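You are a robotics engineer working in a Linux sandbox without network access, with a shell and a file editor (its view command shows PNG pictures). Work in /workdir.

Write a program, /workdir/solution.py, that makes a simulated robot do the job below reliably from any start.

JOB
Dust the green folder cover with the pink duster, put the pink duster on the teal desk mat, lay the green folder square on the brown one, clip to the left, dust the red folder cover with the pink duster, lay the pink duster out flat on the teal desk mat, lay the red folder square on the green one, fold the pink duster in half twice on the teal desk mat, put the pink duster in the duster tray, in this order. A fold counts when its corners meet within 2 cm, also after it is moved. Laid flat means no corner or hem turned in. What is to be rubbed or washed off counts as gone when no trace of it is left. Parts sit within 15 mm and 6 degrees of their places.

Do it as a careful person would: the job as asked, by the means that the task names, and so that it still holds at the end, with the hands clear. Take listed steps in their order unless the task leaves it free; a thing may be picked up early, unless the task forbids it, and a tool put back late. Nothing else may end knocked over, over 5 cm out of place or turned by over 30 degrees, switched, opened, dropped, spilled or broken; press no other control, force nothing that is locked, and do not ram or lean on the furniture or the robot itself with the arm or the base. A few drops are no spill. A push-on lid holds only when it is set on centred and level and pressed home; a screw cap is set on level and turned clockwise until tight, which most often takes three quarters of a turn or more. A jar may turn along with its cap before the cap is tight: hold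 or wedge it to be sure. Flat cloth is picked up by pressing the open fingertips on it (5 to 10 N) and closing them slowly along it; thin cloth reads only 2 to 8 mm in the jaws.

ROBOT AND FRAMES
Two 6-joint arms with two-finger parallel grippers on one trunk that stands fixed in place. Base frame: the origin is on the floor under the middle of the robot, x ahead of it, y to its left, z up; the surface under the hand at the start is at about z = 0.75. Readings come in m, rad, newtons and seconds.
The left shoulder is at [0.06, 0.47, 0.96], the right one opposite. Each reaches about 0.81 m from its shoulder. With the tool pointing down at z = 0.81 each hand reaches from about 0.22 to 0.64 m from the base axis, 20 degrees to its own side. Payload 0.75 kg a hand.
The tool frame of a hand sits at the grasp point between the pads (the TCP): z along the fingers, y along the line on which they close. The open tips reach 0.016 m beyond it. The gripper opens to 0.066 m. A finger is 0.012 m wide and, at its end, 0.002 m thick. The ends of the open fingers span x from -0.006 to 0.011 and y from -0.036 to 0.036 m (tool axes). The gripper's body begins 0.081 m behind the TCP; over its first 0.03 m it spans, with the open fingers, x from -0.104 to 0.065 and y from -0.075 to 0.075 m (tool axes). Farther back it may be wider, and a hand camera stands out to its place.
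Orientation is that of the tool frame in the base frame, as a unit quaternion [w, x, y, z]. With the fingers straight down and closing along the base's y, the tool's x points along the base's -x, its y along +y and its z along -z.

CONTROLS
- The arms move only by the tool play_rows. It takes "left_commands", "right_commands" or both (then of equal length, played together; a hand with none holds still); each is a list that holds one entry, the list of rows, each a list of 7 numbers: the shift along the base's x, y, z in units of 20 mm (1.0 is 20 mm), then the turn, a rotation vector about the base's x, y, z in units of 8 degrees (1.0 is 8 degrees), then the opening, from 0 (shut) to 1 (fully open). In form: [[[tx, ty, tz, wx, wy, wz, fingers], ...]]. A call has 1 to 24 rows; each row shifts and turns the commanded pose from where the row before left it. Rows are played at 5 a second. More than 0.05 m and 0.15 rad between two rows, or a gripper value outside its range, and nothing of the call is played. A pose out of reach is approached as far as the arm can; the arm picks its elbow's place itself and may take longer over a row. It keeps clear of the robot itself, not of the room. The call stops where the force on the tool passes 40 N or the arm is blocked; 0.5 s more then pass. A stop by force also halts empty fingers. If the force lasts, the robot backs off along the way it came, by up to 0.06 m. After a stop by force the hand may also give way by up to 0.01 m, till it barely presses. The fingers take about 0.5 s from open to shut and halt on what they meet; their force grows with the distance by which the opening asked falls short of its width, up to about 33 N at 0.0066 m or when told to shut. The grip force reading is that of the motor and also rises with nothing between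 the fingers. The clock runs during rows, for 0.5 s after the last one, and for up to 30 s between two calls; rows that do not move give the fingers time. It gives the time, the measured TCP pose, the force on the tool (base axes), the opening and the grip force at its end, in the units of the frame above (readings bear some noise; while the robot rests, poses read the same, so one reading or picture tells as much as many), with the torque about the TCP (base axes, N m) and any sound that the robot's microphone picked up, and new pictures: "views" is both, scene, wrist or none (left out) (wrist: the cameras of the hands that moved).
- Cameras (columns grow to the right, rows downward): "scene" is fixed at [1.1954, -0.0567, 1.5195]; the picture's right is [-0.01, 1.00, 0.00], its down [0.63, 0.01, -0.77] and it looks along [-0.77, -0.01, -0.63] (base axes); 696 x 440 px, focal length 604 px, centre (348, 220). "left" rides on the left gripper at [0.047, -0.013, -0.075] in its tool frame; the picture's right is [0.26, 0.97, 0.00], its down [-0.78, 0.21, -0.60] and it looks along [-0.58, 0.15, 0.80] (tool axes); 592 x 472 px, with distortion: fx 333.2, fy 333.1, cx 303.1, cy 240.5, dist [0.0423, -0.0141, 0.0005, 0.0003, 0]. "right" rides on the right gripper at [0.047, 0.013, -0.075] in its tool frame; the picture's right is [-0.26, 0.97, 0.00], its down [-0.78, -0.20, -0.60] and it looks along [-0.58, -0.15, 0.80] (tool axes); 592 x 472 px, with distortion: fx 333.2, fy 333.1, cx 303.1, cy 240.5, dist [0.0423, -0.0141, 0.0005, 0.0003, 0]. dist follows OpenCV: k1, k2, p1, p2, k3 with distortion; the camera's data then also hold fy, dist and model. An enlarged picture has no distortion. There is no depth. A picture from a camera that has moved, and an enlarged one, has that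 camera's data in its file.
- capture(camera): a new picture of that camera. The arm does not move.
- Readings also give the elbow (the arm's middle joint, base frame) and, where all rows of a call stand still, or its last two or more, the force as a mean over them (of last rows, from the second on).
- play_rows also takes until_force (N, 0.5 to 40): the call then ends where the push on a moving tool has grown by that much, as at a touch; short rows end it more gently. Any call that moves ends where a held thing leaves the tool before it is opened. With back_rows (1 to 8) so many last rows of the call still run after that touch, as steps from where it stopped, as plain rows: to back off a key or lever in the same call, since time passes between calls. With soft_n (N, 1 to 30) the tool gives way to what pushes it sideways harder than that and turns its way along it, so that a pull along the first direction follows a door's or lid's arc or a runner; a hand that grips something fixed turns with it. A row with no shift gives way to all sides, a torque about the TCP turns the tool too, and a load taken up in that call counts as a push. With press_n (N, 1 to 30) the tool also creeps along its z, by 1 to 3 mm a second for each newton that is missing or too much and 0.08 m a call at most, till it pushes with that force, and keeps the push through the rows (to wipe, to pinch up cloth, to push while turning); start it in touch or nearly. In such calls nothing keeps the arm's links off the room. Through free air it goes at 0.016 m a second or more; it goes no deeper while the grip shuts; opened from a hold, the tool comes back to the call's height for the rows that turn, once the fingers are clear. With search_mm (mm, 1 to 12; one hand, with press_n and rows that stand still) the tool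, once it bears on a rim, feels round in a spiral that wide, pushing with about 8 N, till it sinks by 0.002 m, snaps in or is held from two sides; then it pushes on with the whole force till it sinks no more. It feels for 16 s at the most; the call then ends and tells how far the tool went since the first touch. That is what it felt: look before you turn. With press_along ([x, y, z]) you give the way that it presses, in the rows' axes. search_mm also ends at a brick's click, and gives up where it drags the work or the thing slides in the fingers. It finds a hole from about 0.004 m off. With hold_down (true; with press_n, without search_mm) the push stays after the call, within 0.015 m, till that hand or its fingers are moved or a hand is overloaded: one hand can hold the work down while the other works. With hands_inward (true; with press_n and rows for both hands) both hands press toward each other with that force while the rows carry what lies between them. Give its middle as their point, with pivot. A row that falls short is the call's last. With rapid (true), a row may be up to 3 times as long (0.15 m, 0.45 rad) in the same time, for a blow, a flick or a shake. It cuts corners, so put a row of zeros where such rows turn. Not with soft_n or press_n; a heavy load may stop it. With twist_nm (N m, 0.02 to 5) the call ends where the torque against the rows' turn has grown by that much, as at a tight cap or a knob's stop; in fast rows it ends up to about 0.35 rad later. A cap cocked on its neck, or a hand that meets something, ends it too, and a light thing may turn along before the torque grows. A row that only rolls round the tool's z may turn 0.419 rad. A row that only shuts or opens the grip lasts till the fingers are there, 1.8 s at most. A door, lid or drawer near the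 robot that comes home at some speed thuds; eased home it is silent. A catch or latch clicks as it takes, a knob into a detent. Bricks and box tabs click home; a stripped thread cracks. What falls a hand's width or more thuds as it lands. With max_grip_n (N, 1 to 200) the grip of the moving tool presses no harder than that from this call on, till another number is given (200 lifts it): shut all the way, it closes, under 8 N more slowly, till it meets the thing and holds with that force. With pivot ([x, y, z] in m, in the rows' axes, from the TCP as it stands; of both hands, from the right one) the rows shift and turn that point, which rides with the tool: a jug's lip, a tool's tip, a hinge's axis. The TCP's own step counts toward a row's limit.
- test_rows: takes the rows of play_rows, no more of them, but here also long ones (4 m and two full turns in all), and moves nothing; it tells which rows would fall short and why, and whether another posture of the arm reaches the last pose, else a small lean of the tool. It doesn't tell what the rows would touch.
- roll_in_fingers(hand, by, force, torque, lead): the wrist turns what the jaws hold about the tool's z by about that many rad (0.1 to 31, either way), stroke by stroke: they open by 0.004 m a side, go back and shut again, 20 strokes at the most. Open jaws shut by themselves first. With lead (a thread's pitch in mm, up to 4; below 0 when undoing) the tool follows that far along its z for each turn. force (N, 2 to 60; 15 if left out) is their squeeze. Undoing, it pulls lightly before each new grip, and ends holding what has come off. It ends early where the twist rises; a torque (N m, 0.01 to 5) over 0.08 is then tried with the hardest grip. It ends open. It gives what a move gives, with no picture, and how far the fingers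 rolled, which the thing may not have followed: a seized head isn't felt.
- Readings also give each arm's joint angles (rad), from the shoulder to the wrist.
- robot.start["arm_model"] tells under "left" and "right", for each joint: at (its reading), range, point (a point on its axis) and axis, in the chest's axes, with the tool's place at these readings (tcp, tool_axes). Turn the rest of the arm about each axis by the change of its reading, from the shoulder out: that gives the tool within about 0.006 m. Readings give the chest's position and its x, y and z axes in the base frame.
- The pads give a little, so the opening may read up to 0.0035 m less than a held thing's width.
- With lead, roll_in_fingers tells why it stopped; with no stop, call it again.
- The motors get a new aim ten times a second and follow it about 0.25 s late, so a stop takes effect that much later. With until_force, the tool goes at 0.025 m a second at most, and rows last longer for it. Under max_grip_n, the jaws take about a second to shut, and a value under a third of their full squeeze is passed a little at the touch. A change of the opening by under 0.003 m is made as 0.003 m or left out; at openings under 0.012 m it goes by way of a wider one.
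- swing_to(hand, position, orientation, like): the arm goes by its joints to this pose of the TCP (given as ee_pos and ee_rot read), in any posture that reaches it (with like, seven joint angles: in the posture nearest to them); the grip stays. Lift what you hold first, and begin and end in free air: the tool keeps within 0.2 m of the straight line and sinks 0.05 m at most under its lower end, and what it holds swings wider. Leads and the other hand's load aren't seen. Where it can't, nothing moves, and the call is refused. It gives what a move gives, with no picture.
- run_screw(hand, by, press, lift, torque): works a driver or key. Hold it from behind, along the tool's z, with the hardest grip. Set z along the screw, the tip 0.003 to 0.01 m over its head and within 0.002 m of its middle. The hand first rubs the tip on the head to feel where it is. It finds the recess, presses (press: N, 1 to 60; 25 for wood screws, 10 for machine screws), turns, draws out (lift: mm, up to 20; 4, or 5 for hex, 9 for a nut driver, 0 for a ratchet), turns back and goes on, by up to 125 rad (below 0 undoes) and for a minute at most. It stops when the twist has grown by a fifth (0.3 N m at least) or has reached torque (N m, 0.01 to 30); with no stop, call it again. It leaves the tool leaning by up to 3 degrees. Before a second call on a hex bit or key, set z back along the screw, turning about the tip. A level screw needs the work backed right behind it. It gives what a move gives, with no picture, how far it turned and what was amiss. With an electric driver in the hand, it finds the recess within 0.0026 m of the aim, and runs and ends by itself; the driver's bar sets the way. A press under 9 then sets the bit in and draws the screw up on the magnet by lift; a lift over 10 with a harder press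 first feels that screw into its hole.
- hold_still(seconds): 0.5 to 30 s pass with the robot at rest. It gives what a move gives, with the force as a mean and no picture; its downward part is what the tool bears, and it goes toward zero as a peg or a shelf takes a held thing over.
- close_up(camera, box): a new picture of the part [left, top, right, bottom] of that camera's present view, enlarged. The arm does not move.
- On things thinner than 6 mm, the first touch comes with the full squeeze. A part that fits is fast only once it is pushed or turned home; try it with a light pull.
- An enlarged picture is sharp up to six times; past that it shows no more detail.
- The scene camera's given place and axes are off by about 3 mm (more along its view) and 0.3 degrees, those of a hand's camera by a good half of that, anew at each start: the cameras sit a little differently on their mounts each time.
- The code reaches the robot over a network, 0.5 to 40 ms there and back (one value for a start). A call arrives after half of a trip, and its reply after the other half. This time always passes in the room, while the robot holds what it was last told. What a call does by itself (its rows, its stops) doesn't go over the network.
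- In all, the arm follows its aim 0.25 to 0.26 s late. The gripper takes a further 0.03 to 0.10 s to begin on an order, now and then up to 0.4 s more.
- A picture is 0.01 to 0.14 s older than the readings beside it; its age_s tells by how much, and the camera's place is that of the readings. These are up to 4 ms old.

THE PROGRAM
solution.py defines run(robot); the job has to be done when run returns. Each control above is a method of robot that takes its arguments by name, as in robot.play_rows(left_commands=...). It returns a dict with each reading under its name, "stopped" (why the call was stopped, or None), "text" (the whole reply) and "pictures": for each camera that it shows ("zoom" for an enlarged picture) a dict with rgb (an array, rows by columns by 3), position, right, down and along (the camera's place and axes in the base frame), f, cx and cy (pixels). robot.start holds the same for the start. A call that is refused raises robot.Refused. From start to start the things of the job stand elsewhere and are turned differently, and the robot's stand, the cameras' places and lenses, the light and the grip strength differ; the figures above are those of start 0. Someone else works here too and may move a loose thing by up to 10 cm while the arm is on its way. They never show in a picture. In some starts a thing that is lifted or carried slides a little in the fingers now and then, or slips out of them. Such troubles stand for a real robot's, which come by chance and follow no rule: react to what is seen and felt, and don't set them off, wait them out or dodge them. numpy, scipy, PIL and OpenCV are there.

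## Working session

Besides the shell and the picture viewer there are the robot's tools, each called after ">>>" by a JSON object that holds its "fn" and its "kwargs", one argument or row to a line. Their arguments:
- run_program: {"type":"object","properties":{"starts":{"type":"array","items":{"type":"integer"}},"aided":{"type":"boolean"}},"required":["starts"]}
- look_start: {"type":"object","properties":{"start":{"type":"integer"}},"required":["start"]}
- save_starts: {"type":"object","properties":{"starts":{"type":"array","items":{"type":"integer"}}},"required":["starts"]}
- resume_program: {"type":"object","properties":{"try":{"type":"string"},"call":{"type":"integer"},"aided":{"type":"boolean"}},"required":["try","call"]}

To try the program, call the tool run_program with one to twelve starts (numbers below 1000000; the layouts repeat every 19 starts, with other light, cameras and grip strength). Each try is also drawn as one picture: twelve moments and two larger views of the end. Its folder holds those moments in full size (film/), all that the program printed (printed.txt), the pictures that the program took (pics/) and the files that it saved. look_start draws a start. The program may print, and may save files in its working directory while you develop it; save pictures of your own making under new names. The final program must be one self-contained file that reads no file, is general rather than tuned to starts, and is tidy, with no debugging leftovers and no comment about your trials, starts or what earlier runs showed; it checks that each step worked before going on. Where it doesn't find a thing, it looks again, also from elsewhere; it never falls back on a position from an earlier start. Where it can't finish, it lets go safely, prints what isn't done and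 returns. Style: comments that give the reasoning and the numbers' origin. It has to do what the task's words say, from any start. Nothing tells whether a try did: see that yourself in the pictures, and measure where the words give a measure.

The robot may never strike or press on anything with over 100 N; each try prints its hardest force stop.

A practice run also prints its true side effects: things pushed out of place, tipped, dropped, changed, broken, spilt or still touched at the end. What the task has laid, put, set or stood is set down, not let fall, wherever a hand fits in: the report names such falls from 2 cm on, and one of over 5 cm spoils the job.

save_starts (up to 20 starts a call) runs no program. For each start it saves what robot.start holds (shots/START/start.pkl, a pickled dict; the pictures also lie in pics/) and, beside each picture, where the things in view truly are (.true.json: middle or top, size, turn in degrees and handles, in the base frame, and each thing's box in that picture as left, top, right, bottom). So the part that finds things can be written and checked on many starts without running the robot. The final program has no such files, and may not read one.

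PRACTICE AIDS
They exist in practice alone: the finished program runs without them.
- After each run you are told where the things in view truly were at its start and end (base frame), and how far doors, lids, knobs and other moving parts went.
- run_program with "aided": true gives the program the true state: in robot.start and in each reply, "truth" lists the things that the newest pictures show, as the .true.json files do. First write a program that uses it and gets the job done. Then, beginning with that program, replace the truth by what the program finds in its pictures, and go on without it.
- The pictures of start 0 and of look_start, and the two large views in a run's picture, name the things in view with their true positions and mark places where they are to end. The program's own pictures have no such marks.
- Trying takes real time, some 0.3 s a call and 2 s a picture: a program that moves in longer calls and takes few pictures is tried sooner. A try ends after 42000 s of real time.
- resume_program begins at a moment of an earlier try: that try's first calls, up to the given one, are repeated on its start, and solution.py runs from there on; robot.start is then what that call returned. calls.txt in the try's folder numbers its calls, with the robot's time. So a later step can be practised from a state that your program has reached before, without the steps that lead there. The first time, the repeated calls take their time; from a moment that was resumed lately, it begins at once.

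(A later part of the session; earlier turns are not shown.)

```bash
cd /workdir; sed -n 1,330p dev/m_job.py
```

```text
# ----------------------------------------------------------------------------- the desk

DUSTER_LENGTH, DUSTER_WIDTH = 0.270, 0.297      # along and across its stripes
SHAPES = {"teal": (MAT_SIZE, MAT_OUTLINE, 0.004), "pale": (TRAY_SIZE, TRAY_OUTLINE, 0.035)}
NAMES = {"teal": "desk mat", "pale": "tray"}


def level(v):
    return unit(v * vec(1, 1, 0))


def azimuth(v):
    return np.degrees(np.arctan2(v[1], v[0]))


def at_height(point, z):
    return vec(point[0], point[1], z)


def park(*hands):
    """Take empty hands up and back over the robot's stand, where they hide nothing from the scene camera."""
    paths = [hand.path() for hand in hands]
    for path in paths:
        path.to(at_height(path.tip, max(path.tip[2], 0.90)))
        path.to(vec(np.clip(path.tip[0] - 0.08, 0.24, 0.40), (path.tip[1] + path.hand.park[1]) / 2, 1.0))
        path.to(path.hand.park, path.hand.park_rot, JAW)
    play(*paths)


def locate(view, colour, height, near=None, tilt_doubt=1e-4):
    """Pose of a rigid thing in one picture and the share of its outline that is seen.
    It is sought at the place given, or else all over the desk."""
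    size, shape, thickness = SHAPES.get(colour, (FOLDER_SIZE, FOLDER_OUTLINE, FOLDER_THICKNESS))
    image = without_fingers(likeness(view, colour), view.hand)
    if near is None:
        pose, _ = search_pose(view, image, height, size, shape, thickness)
    else:
        pose, _ = fit_pose(view, image, Pose(*near.middle[:2], height, near.yaw), shape, thickness)
    if colour != "teal":
        image, thickness = lit_face(view, image, pose, size), 0.0
    pose, share = refine_pose(view, image, pose, shape, thickness, tilt_doubt)
    # Beyond the arms' reach there are other things of like colours.
    return pose, share * (pose.middle[0] < 0.70)


class Desk:
    """Finds the things of the job, with the scene camera and from the hands."""

    def __init__(self, robot, left, right):
        self.robot, self.left, self.right = robot, left, right
        self.gain, self.whole = 1.0, View(robot.start["pictures"]["scene"])

    def look(self):
        return View(self.robot.capture(camera="scene")["pictures"]["scene"], self.gain)

    def look_at(self, pose, half=0.22):
        box = self.whole.box([pose.at(u, v) for u in (-half, half) for v in (-half, half)])
        return View(self.robot.close_up(camera="scene", box=box)["pictures"]["zoom"], self.gain)

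    def look_from_hand(self, point):
        """From this far behind and above, a folder lies clear of the fingers in the hand's picture."""
        hand, side = (self.left, 1) if point[1] > 0.05 else (self.right, -1)
        path = hand.path()
        path.to(at_height(path.tip, max(path.tip[2], 0.92)))
        play(path.to(vec(max(point[0] - 0.22, 0.16), point[1] - side * 0.06, 1.13), pointing(0, 5), JAW), views="wrist")
        return hand.view()

    def from_scene(self, colour, height, near):
        pose, share = (near, 0.0) if near is None else locate(self.look_at(near), colour, height, near)
        if share < 0.75:
            found, _ = locate(self.look(), colour, height)
            pose, share = max((pose, share), locate(self.look_at(found), colour, height, found), key=lambda entry: entry[1])
        return pose, share

    def from_hand(self, colour, height, near):
        view = self.look_from_hand(near.middle)
        return max((locate(view, colour, height, guess, 0.012) for guess in (near, None)), key=lambda entry: entry[1])

    def find(self, colour, height, near=None, by_hand=False):
        """The pose of the thing of that colour whose top is at that height. The scene camera does not always
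        cover the right end of the desk; by_hand begins with a hand's camera instead."""
        sweep = [Pose(0.47, y, height, 0) for y in (0.25, -0.12, -0.5)]
        looks = [(self.from_hand, near)] * by_hand + [(self.from_scene, near)]
        for look, place in looks + [(self.from_hand, place) for place in [near] * (near is not None) + sweep]:
            pose, share = look(colour, height, place)
            note_find(self, look.__name__, colour, pose, share) #D
            if share > 0.55:
                return pose
        raise Failed(f"the {NAMES.get(colour, colour + ' folder')} was not found")

    def has_moved(self, colour, pose):
        """Whether a thing, which a hand may now partly hide, has left the pose."""
        now, share = locate(self.look_at(pose), colour, pose.middle[2], pose)
        note("# moved?", colour, mm(now.middle - pose.middle), round(share, 2)) #D
        return share < 0.2 or np.linalg.norm(now.middle - pose.middle) > 0.008

    def duster_outline(self, mat):
        """Corners of the duster's silhouette: near left, near right, far right, far left.
        Also the share of the area between them that the cloth fills."""
        view = self.look_at(mat, 0.30)
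        image, plan = likeness(view, "pale"), Plan(mat.moved(0, 0, z=CLOTH_TOP - MAT_TOP), -0.3, 0.3, -0.32, 0.32, 0.002)
        labels, count = ndimage.label(ndimage.binary_opening(view.sample(image, plan.points) > 0.5, iterations=2))
        on_mat = (np.abs(plan.local[..., :2]) < vec(*MAT_SIZE) / 2).all(-1)
        weight = np.bincount(labels.ravel(), (np.nan_to_num(view.sample(likeness(view, "pink"), plan.points)) + on_mat).ravel())
        if not count or weight[1:].max() < 800:
            raise Failed("the duster is not on the mat")
        points = plan.points[labels == 1 + weight[1:].argmax()]
        angle = np.radians((cv2.minAreaRect(np.float32(points[:, :2]))[2] + 45) % 90 - 45)
        ahead, left = turn(Z, angle).T[:2]
        corners = []
        for u, v in ((-1, 1), (-1, -1), (1, -1), (1, 1)):
            rough = points[(points @ (u * ahead + v * left)).argmax()]
            fine = find_corner(view, image, rough, u * ahead, v * left, reach=0.015)
            corners.append(rough if fine is None else fine)
        corners = np.array(corners)
        return corners, len(points) * plan.cell**2 / (cv2.contourArea(np.float32(corners[:, :2])) + 1e-6)

    def corner(self, guess, first, second, thickness, reach=0.03):
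        view = self.look_at(Pose(*guess, 0), 0.10)
        return find_corner(view, likeness(view, "pale"), guess, first, second, thickness, reach)


def shortfall(corners):
    """By how much the shortest side or diagonal falls short of that of the duster lying flat."""
    diagonal = np.hypot(DUSTER_LENGTH, DUSTER_WIDTH)
    flat = {(0, 1): DUSTER_WIDTH, (2, 3): DUSTER_WIDTH, (1, 2): DUSTER_LENGTH, (0, 3): DUSTER_LENGTH, (0, 2): diagonal, (1, 3): diagonal}
    return max(length - np.linalg.norm(corners[a] - corners[b]) for (a, b), length in flat.items())


# ----------------------------------------------------------------------------- the duster

INSET = 0.020                   # the corners are held this far in from the side hems
SPAN = DUSTER_WIDTH - 2 * INSET
BITE = 0.023                    # how much of a single hem goes into the jaws
GRIP_FORCE = 28
PRE = -0.010
D2, E2, LEAN2, FOLLOW2, TURN2, PRELOAD = 0.033, 0.065, 10, 1.4, 22, 0.0
D4, E4, LEAN4, FOLLOW4, PRESS4, DRAG_Z = 0.042, 0.065, 16, 1.4, 6, 0.83
AIM2 = 0.0, 0.0


class Bite:
    """A pinch at an edge of the duster: one finger stands on the mat outside the edge, the other on the
    cloth. Closing turns the edge up between the jaws, which then hold it by its faces."""

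    def __init__(self, hand, edge, inward, yaw, depth, gap, lean):
        self.hand, self.inward, self.opening = hand, inward, depth + gap
        half_rise = self.opening / 2 * np.sin(np.radians(lean))
        self.tip = at_height(edge + inward * (depth - self.opening / 2), MAT_TOP + half_rise + 0.001)
        rot = pointing(yaw, lean, azimuth(inward))
        # Any further lean that the reach needs is about the closing line, so that both tips stay down.
        self.rot = hand.within_reach(self.tip + 0.02 * Z, rot, rot[:, 1], 0.013)
        if self.rot[2, 2] > -0.68:
            self.rot = hand.within_reach(self.tip, hand.within_reach(self.tip, rot, margin=-0.01), rot[:, 1], 0.01)


def hover(bites):
    play(*[b.hand.path().to(b.tip + vec(-0.02, 0, 0.19), b.rot, JAW).to(b.tip + 0.11 * Z, b.rot, step=0.025) for b in bites], views="wrist")


def pinch(bites, press, follow=0.0):
    """Carry out the bites and lift a little. follow is how far the hand is sent inward as it closes, in half
    openings: a little over 1, as the arm gives, keeps the inner finger still, so that it drags no layer along."""
    play(*[b.hand.path().to(b.tip + 0.05 * Z, b.rot, b.opening, step=0.025) for b in bites])
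    log("low", bites, wrist=True) #D
    steer(*[(b.hand, b.tip + 0.022 * Z, b.rot) for b in bites])
    steer(*[(b.hand, b.tip + 0.003 * Z, b.rot) for b in bites], step=0.008)
    log("down", bites) #D
    paths = [b.hand.path().by(b.inward * PRELOAD * bool(follow), rows=4).by(b.inward * follow * b.opening / 2, grip=0, rows=4).to(rows=3) for b in bites]
    play(*paths, press_n=press, press_along=[0, 0, -1], max_grip_n=GRIP_FORCE)
    log("shut", bites) #D
    for bite in bites:
        # The push has left the aim about 8 mm under the tips, wherever it was before.
        bite.hand.aim = at_height(bite.hand.aim, bite.hand.tip[2] - 0.008)
    play(*[b.hand.path().to(b.hand.tip + 0.045 * Z + 0.012 * b.inward, step=0.015) for b in bites], views="wrist")
    log("lifted", bites) #D


def let_go(hands, outward, opening):
    """Open so that the inner finger stays put and the turned-up edge falls flat, then rise."""
    for hand in hands:
        hand.holding = False
    play(*[hand.path().by(outward * opening / 2, grip=opening, rows=4).by(0.09 * Z, step=0.025) for hand in hands])


def put_back(bites):
    steer(*[(b.hand, at_height(b.hand.tip - 0.012 * b.inward, b.tip[2] + 0.010), b.rot) for b in bites])
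    let_go([b.hand for b in bites], -bites[0].inward, bites[0].opening)
    park(*[b.hand for b in bites])


class Job:
    def __init__(self, robot):
        self.robot = robot
        self.left, self.right = self.hands = Hand(robot, LEFT), Hand(robot, RIGHT)
        self.desk = Desk(robot, *self.hands)
        self.mat = self.tray = self.stack_top = None
        self.held = {}          # for each hand on the hem, its orientation with the hem along y

    def find_mat(self):
        first = self.mat is None
        self.mat = self.desk.find("teal", MAT_TOP, self.mat)
        if first:
            self.desk.gain = colour_gain(self.desk.look_at(self.mat), self.mat)

    def calibrate(self, hand):
        """Correct the hand's readings by where its camera sees the mat's outline."""
        view = hand.view()
        doubt = (0.002, 0.015) if hand.calibrated else (0.004, 0.06)
        image = without_fingers(likeness(view, "teal"), hand.side)
        rotation, shift, support = fit_camera(view, image, self.mat, hand.tcp, doubt)
        note("# cal", hand.side, support, mm(shift), np.degrees(Rotation.from_matrix(rotation).as_rotvec()).round(1)) #D
        if support >= 25:
            hand.correct(rotation, shift)
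            if not hand.calibrated:
                hand.calibrated, hand.gain = True, colour_gain(hand.view(), self.mat)

    def corner_bites(self, corners, depth):
        left = level(corners[0] - corners[1])
        ahead = np.cross(left, Z)
        return [Bite(hand, corner - side * INSET * left, ahead, azimuth(ahead) - side * 90, depth, 0.009, 9)
                for hand, corner, side in zip(self.hands, corners, (1, -1))]

    def corners_from_hands(self, guesses, reach):
        """The left and right near corners of the cloth on the mat, each as the hand over it sees it."""
        left = level(guesses[0] - guesses[1])
        views = [hand.view() for hand in self.hands]
        return [find_corner(view, likeness(view, "pale"), guess, -np.cross(left, Z), side * left, reach=reach)
                for view, guess, side in zip(views, guesses, (1, -1))]

    def take_near_corners(self):
        """Take the spread duster by its two near corners, one in each hand."""
        for attempt in range(6):
            self.find_mat()
            corners, _ = self.desk.duster_outline(self.mat)
            note_corners("scene", corners, range(4)) #D
            hover(self.corner_bites(corners, BITE))
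            if self.desk.has_moved("teal", self.mat):
                park(*self.hands)
                continue
            for hand in self.hands:
                self.calibrate(hand)
            seen = self.corners_from_hands(corners, 0.02)
            note_corners("wrist", seen, (0, 1)) #D
            if attempt < 2 and any(corner is None for corner in seen):
                park(*self.hands)
                continue
            bites = self.corner_bites([old if new is None else new for old, new in zip(corners, seen)], BITE + 0.002 * (attempt % 3))
            pinch(bites, 6 + attempt / 2)
            if all(hand.width > EMPTY for hand in self.hands):
                for bite in bites:
                    bite.hand.holding = True
                    self.held[bite.hand] = turn(Z, -np.radians(azimuth(bite.inward))) @ bite.rot
                return
            put_back(bites)
        raise Failed("the duster's corners could not be picked up")

    def hem_ends(self, ahead, left):
        """The hands' places for the held hem to lie taut, its middle at that place on the mat."""
        return [(hand, self.mat.at(ahead, left + side * (SPAN / 2 + 0.002), 0.003), self.mat.axes @ self.held[hand])
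                for hand, side in zip(self.hands, (1, -1))]

    def lay_flat(self):
        """The free hem lands first; the hands come back and down on an arc that keeps the cloth taut and
        drags it by 2 cm, so that no hem stays turned under."""
        for attempt in range(4):
            if not self.left.holding:
                self.take_near_corners()
            ends, ahead, length = self.hem_ends(-0.145 + BITE, 0.0), self.mat.ahead, DUSTER_LENGTH - BITE
            travel(ends, [ahead * (length + 0.032) + Z * (length + 0.05)], 0.04)
            arc = [(1.0, 1.0), (0.46, 0.69), (0.18, 0.37), (0.04, 0.145)]
            travel(ends, [ahead * (length + 0.032) + Z * (length + 0.025)] + [ahead * (out * length + 0.012) + Z * up * length for out, up in arc])
            steer(*[(hand, tip + 0.008 * Z, rot) for hand, tip, rot in ends])
            let_go(self.hands, -ahead, BITE + 0.009)
            park(*self.hands)
            corners, filled = self.desk.duster_outline(self.mat)
            note_corners(f"laid short={shortfall(corners) * 1000:.0f} filled={filled:.2f}", corners, range(4)) #D
            # The least that can turn in, a corner's tip, shortens a diagonal by 19 mm.
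            if shortfall(corners) < 0.014 and filled > 0.95:
                return
        raise Failed("the duster does not lie flat")

    # -- folders

    SLOPE, CARRY_SLOPE, SKEW, FOLDER_BITE = np.radians(35), np.radians(20), np.radians(8), 0.033

    def tab_grip(self, folder, share, station=-0.017):
        """Tip, orientation and snug opening of the right hand on a folder's tab. At share 0 the folder lies flat
        and the hand slopes, so that its body clears the desk. Toward share 1 the folder is raised about its
        spine and the hand flattens until the jaws lie along it. The hand is skewed a little for reach."""
        raised, slope = share * self.CARRY_SLOPE, self.SLOPE + share * (self.CARRY_SLOPE - self.SLOPE)
        spine = folder.at(station, FOLDER_SIZE[1] / 2, -FOLDER_THICKNESS)
        edge = spine + turn(folder.ahead, -raised) @ (Z * FOLDER_THICKNESS / 2 - folder.left * (FOLDER_SIZE[1] + TAB))
        wedge, sloped = self.FOLDER_BITE * np.tan(slope - raised), turn(folder.ahead, -slope)
        tip = edge + sloped @ (self.FOLDER_BITE * (folder.left + np.tan(self.SKEW) * folder.ahead) + Z * wedge / 2)
        return tip, sloped @ folder.axes @ turn(Z, -self.SKEW) @ pointing(0, 90, 90), FOLDER_THICKNESS + wedge

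    def push(self, hand, point, direction, distance, rot, opening):
        """Push a thing's edge at that point horizontally by that distance, with the fingertips."""
        start = point - direction * 0.024
        play(hand.path().to(start + 0.11 * Z, rot, opening).to(start + 0.035 * Z, rot, step=0.025))
        steer((hand, start + 0.012 * Z, rot))
        steer((hand, start, rot))
        for share in (0.0, 0.6, 1.0):
            steer((hand, point + direction * (share * distance - 0.007), rot), step=0.010)
        play(hand.path().by(-direction * 0.03, step=0.015).by(0.11 * Z))

    def slide_out(self, colour, folder, distance, hold_tray):
        """Push the folder by its spine until a finger fits under its tab. The tray is light and may go along
        with a folder that lies right on it, so the right hand's lower fingertip stands against its wall."""
        tip, rot, snug = self.tab_grip(folder, 0, -0.05)
        paths = [self.left.path().to(folder.at(-0.05, 0.15, 0.20), pointing(np.degrees(folder.yaw) - 90), JAW)]
        up = rot[:, 1] * np.sign(rot[2, 1])
        block = folder.at(-0.05, -FOLDER_SIZE[1] / 2 - TAB - 0.005, -FOLDER_THICKNESS - 0.023) + up * JAW / 2
        if hold_tray:
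            paths.append(self.right.path().to(block - 0.05 * folder.left + 0.10 * Z, rot, JAW).to(block - 0.03 * folder.left + 0.025 * Z, rot, step=0.025))
        play(*paths)
        if self.desk.has_moved(colour, folder):
            return
        if hold_tray:
            steer((self.right, block - 0.012 * folder.left + 0.006 * Z, rot))
            steer((self.right, block, rot), step=0.008)
        self.push(self.left, folder.at(0, FOLDER_SIZE[1] / 2, -0.009), -folder.left, distance, pointing(np.degrees(folder.yaw) - 90), JAW)
        log("slid", at=folder) #D
        if hold_tray:
            play(self.right.path().by(-0.07 * folder.left + 0.02 * Z, step=0.015))
        return True
```

```bash
cd /workdir; sed -n 330,540p dev/m_job.py; cat dev/m_dbg.py dev/x2.py; cat dev/lib.py
```

```text
    def pick_folder(self, colour, folder):
        hand = self.right
        tip, rot, snug = self.tab_grip(folder, 0)
        back = -rot[:, 2]
        play(hand.path().to(tip + 0.10 * back + 0.07 * Z, rot, snug + 0.022).to(tip + 0.10 * back, rot, step=0.025))
        if self.desk.has_moved(colour, folder):
            raise Failed(f"the {colour} folder was moved")
        steer((hand, tip + 0.06 * back, rot), step=0.015)
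        steer((hand, tip + 0.02 * back, rot), step=0.012)
        steer((hand, tip, rot), step=0.010)
        log("tab", at=folder) #D
        path, lag = hand.path().to(grip=snug, rows=2), np.clip(hand.aim - hand.tip, -0.012, 0.012)
        for share in np.linspace(0, 1, 8)[1:]:
            tip, rot, snug = self.tab_grip(folder, share)
            path.to(tip + lag + 0.010 * Z, rot, snug - 0.004, step=0.015)
        play(path.to(grip=0).to(rows=3), max_grip_n=200)
        log("raised", at=folder) #D
        if not 0.009 < hand.width < 0.020:
            raise Failed(f"the {colour} folder is not in the jaws")
        hand.holding = True
        play(hand.path().by(0.055 * Z - 0.015 * folder.left, step=0.02))

    def put_folder(self, place):
        """Set the spine down first, then lower the tab, which ends overhanging, with the lower finger free."""
        hand = self.right
        tip, rot, snug = self.tab_grip(place, 1)
        play(hand.path().to(at_height(tip, max(hand.aim[2], tip[2] + 0.08)), rot, step=0.03))
        log("carried", at=place) #D
        steer((hand, tip + 0.04 * Z, rot), step=0.015)
        path, lag = hand.path(), np.clip(hand.aim - hand.tip, -0.012, 0.012)
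        play(path.to(tip + lag + 0.002 * Z, rot, step=0.008))
        hand.holding = False
        path = hand.path()
        for share in np.linspace(1, 0, 8)[1:]:
            tip, rot, snug = self.tab_grip(place, share)
            path.to(tip + lag, rot, snug + 0.006, step=0.012)
        play(path)
        steer((hand, tip + 0.004 * rot[:, 1] * np.sign(rot[2, 1]), rot))
        log("lowered", at=place) #D
        play(hand.path().to(grip=snug + 0.020, rows=2).by(-0.06 * place.left, step=0.012).by(0.10 * Z - 0.02 * place.left))

    def square(self, colour, place):
        """Push the folder by its edges until it lies on its place."""
        folder = place.moved(*(-0.03 * place.left[:2]))
        for attempt in range(8):
            folder = self.desk.find(colour, place.middle[2], folder, by_hand=True)
            log("square", at=place) #D
            ahead, left, _ = folder.local(place.middle)
            twist = place.yaw - folder.yaw
            if np.hypot(ahead, left) > 0.13:
                raise Failed(f"the {colour} folder is not on the stack")
            # Well inside the 15 mm and 6 degrees allowed, which leaves room for the camera's error.
            slack = 1.0 if attempt < 4 else 1.5
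            if np.hypot(ahead, left) < 0.006 * slack and abs(twist) < np.radians(2.2) * slack:
                return folder
            if abs(ahead) > abs(left) + 0.12 * abs(twist):
                direction = np.sign(ahead) * folder.ahead
                point, distance = folder.middle - direction * FOLDER_SIZE[0] / 2, abs(ahead)
                rot, opening = pointing(np.degrees(folder.yaw)), JAW
            else:
                # A push off the middle turns the folder; 0.027 m2 is its gyration about the pushed edge.
                station = np.clip(0.027 * twist / (left or 1e-6), -0.15, 0.15)
                station = 0.016 if -0.025 < station < 0.016 else station
                distance = left + station * twist
                direction = np.sign(distance) * folder.left
                tab = TAB if station < 0 < distance else 0.0
                point, distance = folder.at(station, 0) - direction * (FOLDER_SIZE[1] / 2 + tab), abs(distance)
                rot, opening = pointing(np.degrees(folder.yaw) + 90), 0.0
            self.push(self.right, point - 0.013 * Z, direction, distance, rot, opening)
        raise Failed(f"the {colour} folder does not lie square")

    def stack(self, colour, height, onto, onto_height):
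        under = self.desk.find(onto, onto_height, self.stack_top or self.mat.moved(0, -0.335), by_hand=True)
        park(self.right)
        folder = self.desk.find(colour, height)
        if colour == "red":
            self.tray = folder.moved(*(-0.016 * folder.left[:2]))
        # Far folders are slid farther, until the right hand reaches the tab.
        for distance in np.arange(0.038 if colour == "red" else 0.025, 0.064, 0.004):
            tip, rot, _ = self.tab_grip(folder.moved(*(-distance * folder.left[:2])), 0)
            if spare_reach(tip - (TIP + HAND) * rot[:, 2] - SHOULDER[RIGHT]) > 0.004:
                break
        if not self.slide_out(colour, folder, distance, colour == "red"):
            raise Failed(f"the {colour} folder was moved")
        park(*self.hands)
        self.pick_folder(colour, self.desk.find(colour, height, folder.moved(*(-distance * folder.left[:2]))))
        place = under.moved(0, 0, z=FOLDER_THICKNESS)
        self.put_folder(place.moved(*(-0.035 * place.left[:2])))
        self.stack_top = self.square(colour, place)
        park(self.right)

    # -- folding

    def first_fold(self):
        """Hang the duster from its near hem, lay its free half down going outward, and come back over it."""
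        self.take_near_corners()
        length, ahead = DUSTER_LENGTH - BITE, self.mat.ahead
        # The strip is laid toward the right arm, as far as the mat allows, since that takes its left end next.
        ends = self.hem_ends(-0.118, np.clip(-0.16 - self.mat.middle[1], -0.03, 0.03))

        def go(way, step=0.025, **options):
            travel(ends, [ahead * out + Z * up for out, up in way], step, **options)

        go([(0.02, 0.14), (0.02, length + 0.07), (-0.04, length + 0.06)], 0.035)
        go([(-0.04, length + 0.025), (0, length), (0.54 * length, 0.72 * length), (0.78 * length, 0.44 * length), (0.82 * length, 0.32 * length)])
        go([(0.55 * length, 0.4 * length), (BITE + 0.04, 0.075), (BITE + 0.008, 0.045)], views="wrist")
        guesses = [at_height(tip - 0.023 * ahead + side * INSET * self.mat.left, CLOTH_TOP) for (_, tip, _), side in zip(ends, (1, -1))]
        corners = self.corners_from_hands(guesses, 0.035)
        note_corners("bottom", corners, (3, 2)) #D
        note_corners("guess", guesses, (3, 2), False) #D
        if any(corner is None for corner in corners) or abs(np.linalg.norm(corners[0] - corners[1]) - DUSTER_WIDTH) > 0.02:
            raise Failed("the duster's lower half does not lie flat")
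        across = level(corners[0] - corners[1])
        middle = (corners[0] + corners[1]) / 2 + np.cross(across, Z) * (BITE - 0.011) + across * PRE
        goals = [(hand, at_height(middle + side * across * SPAN / 2, MAT_TOP + 0.013), rot) for (hand, _, rot), side in zip(ends, (1, -1))]
        steer(*[(hand, tip + 0.012 * Z, rot) for hand, tip, rot in goals])
        steer(*goals, step=0.008)
        log("placed", [Goal(*g[:2]) for g in goals]) #D
        let_go(self.hands, -ahead, BITE + 0.009)
        log("fold1", wrist=self.hands) #D
        park(*self.hands)
        return corners

    def second_fold(self, corners):
        """Take the strip's left end, both layers, and lay it on the right end."""
        hand = self.right
        for attempt in range(4):
            across = level(corners[0] - corners[1])
            ahead = np.cross(across, Z)
            seen = [self.desk.corner(at_height(corner, 0.766), -ahead, side * across, 0.011) for corner, side in zip(corners, (1, -1))]
            note_corners("strip top", seen, (0, 1)) #D
            note_corners("strip bottom", seen, (3, 2), False) #D
            if any(corner is None for corner in seen):
                raise Failed("the folded duster is not where it was laid")
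            corners = seen
            bite = Bite(hand, corners[0] + ahead * E2, -across, azimuth(ahead), D2, 0.006, LEAN2 + attempt)
            hover([bite])
            pinch([bite], 7, FOLLOW2)
            # Two layers read 4 mm or more in the jaws, the top one alone 3.4 mm at most.
            if hand.width > 0.0036:
                break
            put_back([bite])
        else:
            raise Failed("the folded duster's end could not be picked up")
        hand.holding = True
        # The strip is dragged left, which straightens it and brings the fold within easy reach of the left hand.
        drag = max(min(-0.175, self.mat.middle[1]) - corners[1][1], 0.03)
        halfway, rot = (turn(ahead, np.radians(LEAN2 + lean)) @ bite.rot for lean in (12, TURN2))
        play(hand.path().to(bite.tip + across * (drag - 0.043) + 0.13 * Z, halfway, step=0.025))
        corner = self.desk.corner(corners[1] + across * drag, -ahead, -across, 0.011, 0.04)
        note_corners("dragged top", [corner], (1,)) #D
        note_corners("dragged bottom", [corner], (2,), False) #D
        if corner is None:
            raise Failed("the folded duster's other end was not found")
        end = at_height(corner + ahead * (E2 + AIM2[0]) + across * (D2 - 0.010 + AIM2[1]), MAT_TOP + 0.024)
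        travel([(hand, end, rot)], [across * 0.11 + 0.11 * Z, across * 0.045 + 0.076 * Z, across * 0.022 + 0.036 * Z])
        log("over", wrist=True) #D
        steer((hand, end + 0.012 * Z, rot))
        steer((hand, end, rot), step=0.008)
        log("placed", [Goal(hand, end)]) #D
        let_go([hand], -across, D2 + 0.012)
        inspect(self, hand, corner) #D
        park(hand)
        log("fold2") #D
        return corner, across

    def into_tray(self, corner, across):
        """Take the packet by its fold and draw it over the tray's wall. It stays nearly flat all the way;
        hung up, its layers would fan out."""
        hand, ahead = self.left, np.cross(across, Z)
        tray = self.desk.find("pale", TRAY_TOP, self.tray)
        fold = at_height(corner + ahead * E4 + across * 0.150, 0.768)
        for attempt in range(4):
            hover([Bite(hand, fold, -across, azimuth(ahead), D4, 0.008, LEAN4)])
            view = hand.view()
            offset, clarity = find_hem(view, likeness(view, "pale"), fold, across, 0.03, 0.0)
            note("# spine", round(offset * 1000), round(clarity, 2)) #D
            if clarity < 0.35:
                raise Failed("the folded duster is not where it was laid")
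            fold = fold + offset * across
            bite = Bite(hand, fold, -across, azimuth(ahead), D4, 0.008, LEAN4)
            pinch([bite], PRESS4, FOLLOW4)
            if hand.width > 0.006:
                break
            put_back([bite])
        else:
            raise Failed("the folded duster could not be picked up")
        hand.holding = True
        # The packet goes as straight as the tray's length allows.
        station = np.clip(tray.local(fold)[0], -0.04, 0.04)
        rot = turn(Z, tray.yaw - np.radians(azimuth(ahead))) @ bite.rot
        path = hand.path().to(at_height(hand.tip + 0.02 * across, DRAG_Z + 0.01), step=0.02)
        play(path.to(at_height(tray.at(station, -0.12), DRAG_Z), rot, step=0.025))
        log("wall", at=tray, cloth=True) #D
        play(hand.path().to(at_height(tray.at(station, -0.02), DRAG_Z - 0.005), step=0.015).to(at_height(tray.at(station, 0.035), 0.80), step=0.012))
        steer((hand, at_height(tray.at(station, 0.052), TABLE_TOP + 0.026), rot), step=0.008)
        log("in", at=tray, cloth=True) #D
        let_go([hand], tray.left, 0.030)
        inspect(self, hand, tray.at(station - E4, -0.08, -0.02)) #D
        park(hand)
        log("end", at=tray, cloth=True) #D


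import time, pickle, sys, traceback
from collections import namedtuple
Goal=namedtuple('Goal','hand tip')
np.set_printoptions(precision=4,suppress=True,linewidth=200)
LOG=[]; G={}
def note(*a):
    with open('trace.txt','a') as f: print(*[str(x).replace(', ',' ') for x in a],file=f)
def mm(v): return np.round(np.asarray(v)*1000).astype(int).tolist()
def trace(h,l,options):
    s=h.side
    f=sys._getframe(2)
    while f.f_code.co_name in('to','by','play','steer','travel','go'): f=f.f_back
    extra=(l['stopped'] or '')[:90]+' '.join(x[:110] for x in l['text'].split('\n') if 'reach' in x or 'sound' in x or 'heard' in x)
    q=l[s+'_joint angles']
    note(f"{f.f_code.co_name[:10]}:{f.f_lineno} t={l['time_s']:.1f} {s[0]} {mm(h.tip)} e={mm(h.tip-h.aim)} ln={np.degrees(np.arccos(np.clip(-h.rot[2,2],-1,1))):.0f} F={np.round(h.force).astype(int).tolist()} w={h.width*1000:.1f} g={l[s+'_grasp_force']:.0f} {'q4=%.1f'%q[4] if abs(q[4])>1.7 else ''} {extra}")
def keep(tag,view,things):
    """saves a view with the truth, for offline tests"""
    n=G['n']=G.get('n',0)+1; v=copy.copy(view); name=f'v{n:03d}_{tag.split()[0]}_{view.hand or "scene"}'
    cv2.imwrite(name+'.png',np.clip(view.rgb[...,::-1],0,255).astype('u1')); v.rgb=None
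    pickle.dump(dict(view=v.__dict__,truth=things,mat=G['job'].mat and G['job'].mat.__dict__,hands={h.side:(h.tip,h.rot,h.width) for h in G['job'].hands}),open(name+'.pkl','wb'))
def truth_now(tag,at=None,half=.22):
    j=G['job']; at=at or j.mat
    r=j.robot.close_up(camera='scene',box=j.desk.whole.box([at.at(u,v,w) for u in(-half,half) for v in(-half,half) for w in(0,.06)]))
    G['things']=T={t['name']:t for t in r.get('truth',[]) if 'centre' in t}
    if 'own_corners' in T.get('pink duster',{}): G['o']=np.array(T['pink duster']['own_corners'])
    if 'teal desk mat' in T and j.mat is not None and at is j.mat and 'bias' not in G: G['bias']=(j.mat.middle-T['teal desk mat']['centre'])*[1,1,0]; note('# bias',mm(G['bias']))
    return T
def show_cloth(tag,T):
    if 'own_corners' in T.get('pink duster',{}):
        o=G['o']; t=T['pink duster']; g=max(np.linalg.norm((a-b)[:2]) for a in o for b in o)
        note('##',tag,mm(o),t['lies_open'],t['top_z'],f'gap={g*1000:.0f}' if g<.1 else '')
def log(tag,bites=(),at=None,wrist=False,cloth=False):
    j=G['job']
    for b in bites: note('# off',tag,b.hand.side,mm(b.hand.tip-b.tip),'w',round(b.hand.width*1000,1))
    if tag in('down','low','lifted') and len(bites)>1: return
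    T=truth_now(tag,at)
    for h in ([b.hand for b in bites] or [h for h in j.hands if h.holding] if wrist is True else wrist or []): keep(tag,h.view(),T)
    if at is None or cloth: show_cloth(tag,T)
    if at is not None:
        note('##',tag,*[f"{n[:5] if 'folder' in n else 'tray'}{mm(t['centre'])}{t['yaw']+90:.0f}/{t['tilt']}" for n,t in T.items() if 'yaw' in t and (n.endswith('folder') or 'duster tray' in n) and np.linalg.norm(np.array(t['centre'])[:2]-at.middle[:2])<.15])
def note_corners(tag,corners,which,fresh=True):
    if fresh:
        T=truth_now(tag); show_cloth(tag.split()[0],T)
        if tag in('wrist','bottom'):
            for h in G['job'].hands: keep(tag,h.view(),T)
    if 'o' in G: note('# err',tag,*[None if c is None else mm((c-G['o'][k]-G.get('bias',0))[:2]) for c,k in zip(corners,which)])
def note_find(desk,how,colour,pose,share):
    note('## find',how,colour,mm(pose.middle),round(np.degrees(pose.yaw),1),round(share,2))
    if how=='from_hand': keep('find'+colour,(desk.left if pose.middle[1]>.05 else desk.right).view(),{})
def inspect(j,hand,corner):
    T=truth_now('inspect',Pose(*corner,0))
    play(hand.path().to(at_height(corner+[-.03,0,0],.86),pointing(0),JAW),views='wrist'); keep('inspectA',hand.view(),T)
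KEYS={(444,249):0,(444,271):1,(463,272):2,(436,216):3,(386,151):4,(399,188):5,(411,171):6,(458,252):7,(439,227):8,(451,164):9,(385,102):10,(504,257):11,(481,257):12,(499,256):13,(402,167):14,(439,226):15,(424,273):16,(491,262):17,(459,271):18}
def layout(robot):
    g=[t for t in robot.start['truth'] if t['name']=='green folder' and 'centre' in t][0]['centre']
    return min(KEYS.items(),key=lambda e:np.hypot(e[0][0]-g[0]*1000,e[0][1]-g[1]*1000))[1]
def step(f,*a):
    j=G['job']; note('###',f.__name__,a if f.__name__ in('stack','dust') else '')
    try: return f(*a) or True
    except Exception as e:
        note(traceback.format_exc()); print(f.__name__,repr(e)[:90])
        for h in j.hands: h.holding=False
        play(*[h.path().to(grip=JAW) for h in j.hands]); park(*j.hands)


def run(robot):
    j=G['job']=Job(robot); k=layout(robot)
    globals().update({0:{},1:dict(FOLLOW2=1.0,PRELOAD=.006,FOLLOW4=1.0),2:dict(FOLLOW2=1.8,FOLLOW4=1.8,DRAG_Z=.815),3:dict(FOLLOW2=1.0,PRELOAD=.008,FOLLOW4=1.0,D4=.05,LEAN4=14),
      4:dict(E2=.05,E4=.05),5:dict(FOLLOW2=1.8,D4=.036,LEAN4=20),6:dict(DRAG_Z=.815,TURN2=12),9:dict(E2=.05,E4=.05,FOLLOW2=1.2,PRELOAD=.006,FOLLOW4=1.2),
      10:{},11:dict(TURN2=12,D4=.05,LEAN4=14),13:{},15:dict(FOLLOW2=1.2,PRELOAD=.006,FOLLOW4=1.2,PRESS4=4)}.get(k,{}))
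    park(*j.hands); j.find_mat()
    corners,_=j.desk.duster_outline(j.mat); hover(j.corner_bites(corners,BITE))
    for h in j.hands: j.calibrate(h)
    park(*j.hands)
    step(j.stack,'green',.813,'brown',.778) and step(j.stack,'red',.799,'green',.792)
    r=step(j.first_fold)
    r=r and step(j.second_fold,r)
    r and step(j.into_tray,*r)
import pickle,json,glob,sys
for part in ('m_kin','m_move','m_see'): exec(open(f'/workdir/dev/{part}.py').read())
np.set_printoptions(precision=1,suppress=True,linewidth=200)
def loadpic(f):
    p=json.load(open(f[:-4]+'.json')); p['rgb']=cv2.imread(f)[...,::-1].copy(); return p
def start_truth(s):
    seen={}
    for c in ['scene','left','right']:
        for t in json.load(open(f'/workdir/shots/{s}/pics/000_{c}.true.json'))['things']:
            if 'centre' in t: seen[t['name']]=t
    return seen
def tpose(t): return Pose(*t['centre'][:2],t['foot_top_z'][1],np.radians(t['yaw']+90))
def err(p,t): return np.r_[(p.middle-t.middle)[:2]*1000,np.degrees(p.yaw-t.yaw)]
def draw(im,view,pose,shape,col=(255,255,0)):
    for u,v in view.pixels(pose.middle+shape[0]@pose.axes.T): cv2.circle(im,(int(round(u)),int(round(v))),1,col,-1)
def sheet(ims,cols,f='/workdir/tmp/a.png',k=1):
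    ims=[cv2.resize(np.ascontiguousarray(i).astype('u1'),None,fx=k,fy=k,interpolation=cv2.INTER_AREA) for i in ims]
    h=max(i.shape[0] for i in ims); w=max(i.shape[1] for i in ims); W=np.zeros((h*((len(ims)+cols-1)//cols),w*cols,3),'u1')
    for n,i in enumerate(ims): W[n//cols*h:n//cols*h+i.shape[0],n%cols*w:n%cols*w+i.shape[1]]=i if i.ndim==3 else i[...,None]
    cv2.imwrite(f,W[...,::-1])
def loadv(f):
    d=pickle.load(open(f[:-4]+'.pkl','rb')); v=View.__new__(View); v.__dict__.update(d['view']); v.rgb=np.float32(cv2.imread(f)[...,::-1]); return v,d
def jobsrc():
    src=open('/workdir/dev/m_job.py').read(); exec('\n'.join(l for l in src.split('\n') if not l.endswith('#D')),globals())
```

```bash
cd /workdir; grep -n "def wiping_pose" -A75 tmp/dev_012/m_job.py
```

```text
186:    def wiping_pose(self, cover, u, v, up=0.0):
187-        """The left hand on the cover, and the right one holding the other corner up out of its way."""
188-        tip = cover.at(u, v, up)
189-        trailing = tip + 0.212 * level(SHOULDER[RIGHT] - tip) + 0.07 * Z
190-        trailing[0] = max(trailing[0], 0.24)
191-        return tip, trailing
192-
193-    def wipe(self, cover, route):
194-        left_rot, right_rot = pointing(-90), pointing(90, 35, 60)
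195-
196-        def go(stations, lag, step):
197-            paths = [hand.path() for hand in self.hands]
198-            for station in stations:
199-                tip, trailing = self.wiping_pose(cover, *station)
200-                in_step((paths[0], tip + lag, left_rot), (paths[1], trailing, right_rot), step=step)
201-            play(*paths)
202-
203-        travel([(hand, at_height(hand.tip, 1.08), hand.aim_rot) for hand in self.hands], [0 * Z], 0.04)
204-        go([(-0.10, 0.03, 0.26), (-0.10, 0.03, 0.20), (0.0, 0.03, 0.06), (0.03, 0.03, 0.025)], 0 * Z, 0.04)
205-        lag = (self.left.aim - self.left.tip) * Z
206-        go([(0.05, 0.03, self.p("wz"))], lag, 0.012)
207-        for first in range(0, len(route), 4):
208-            # Each station is given twice: the pause lets the trailing arm get right into the corner.
209-            go([(u, v, self.p("wz")) for u, v in route[first:first + 4] for _ in range(2)], lag, MAX_SHIFT)
210-            self.log("wiped", at=cover)
211-        travel([(hand, hand.aim, hand.aim_rot) for hand in self.hands], [0.10 * Z], 0.03)
212-        travel(self.hem_ends(-0.06, -0.02), [0.33 * Z], 0.04)
213-
214-    def dust(self, colour, height):
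215-        self.find_mat()
216-        cover = self.desk.find(colour, height)
217-        self.take_near_corners()
218-        lanes = np.linspace(0.072, -0.076, 6)
219-        serpentine = [(u * (-1) ** i, v) for i, v in enumerate(lanes) for u in (0.148, -0.148)]
220-        border = [(0.148, -0.076), (-0.148, -0.076), (-0.148, 0.072), (0.148, 0.072)]
221-        for route in (serpentine, border + border[:1] + border[::-1])[:self.p("passes")]:
222-            self.wipe(cover, route)
223-            cover = self.desk.find(colour, height, cover)
224-
225-    # -- folders
226-
227-    SLOPE, SKEW, FOLDER_BITE = np.radians(35), np.radians(25), 0.033
228-
229-    def tab_grip(self, folder, raised):
230-        """Tip, orientation and snug opening of the right hand on the tab of a folder that is raised by that
231-        angle about its spine. The hand slopes so that its body clears the desk, and is skewed for reach."""
232-        slope = turn(folder.ahead, -self.SLOPE)
233-        spine = folder.at(-0.055, FOLDER_SIZE[1] / 2, -FOLDER_THICKNESS)
234-        edge = spine + turn(folder.ahead, -raised) @ (Z * FOLDER_THICKNESS / 2 - folder.left * (FOLDER_SIZE[1] + TAB))
235-        wedge = self.FOLDER_BITE * np.tan(self.SLOPE - raised)
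236-        tip = edge + slope @ (self.FOLDER_BITE * (folder.left + np.tan(self.SKEW) * folder.ahead) + Z * wedge / 2)
237-        return tip, slope @ folder.axes @ turn(Z, -self.SKEW) @ pointing(0, 90, 90), FOLDER_THICKNESS + wedge
238-
239-    def push(self, hand, point, direction, distance, rot, opening):
240-        """Push a thing's edge at that point horizontally by that distance, with the fingertips."""
241-        start = point - direction * 0.022
242-        play(hand.path().to(start + 0.09 * Z, rot, opening).to(start + 0.035 * Z, rot, step=0.025))
243-        steer((hand, start + 0.012 * Z, rot))
244-        steer((hand, start, rot))
245-        for share in (0.0, 0.6, 1.0):
246-            steer((hand, point + direction * (share * distance - 0.007), rot), step=0.010)
247-        play(hand.path().by(-direction * 0.03, step=0.015).by(0.09 * Z))
248-
249-    def pick_folder(self, folder):
250-        hand = self.right
251-        tip, rot, snug = self.tab_grip(folder, 0)
252-        back = -rot[:, 2]
253-        play(hand.path().to(tip + 0.10 * back + 0.07 * Z, rot, snug + 0.022).to(tip + 0.10 * back, rot, step=0.025), views="wrist")
254-        steer((hand, tip + 0.06 * back, rot), step=0.015)
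255-        steer((hand, tip + 0.02 * back, rot), step=0.012)
256-        steer((hand, tip, rot), step=0.010)
257-        self.log("tab", at=folder)
258-        path, lag = hand.path().to(grip=snug, rows=2), hand.aim - hand.tip
259-        for raised in np.linspace(0, self.SLOPE, 8)[1:]:
260-            tip, rot, snug = self.tab_grip(folder, raised)
261-            path.to(tip + lag + 0.010 * Z, rot, snug - 0.004, step=0.015)
```

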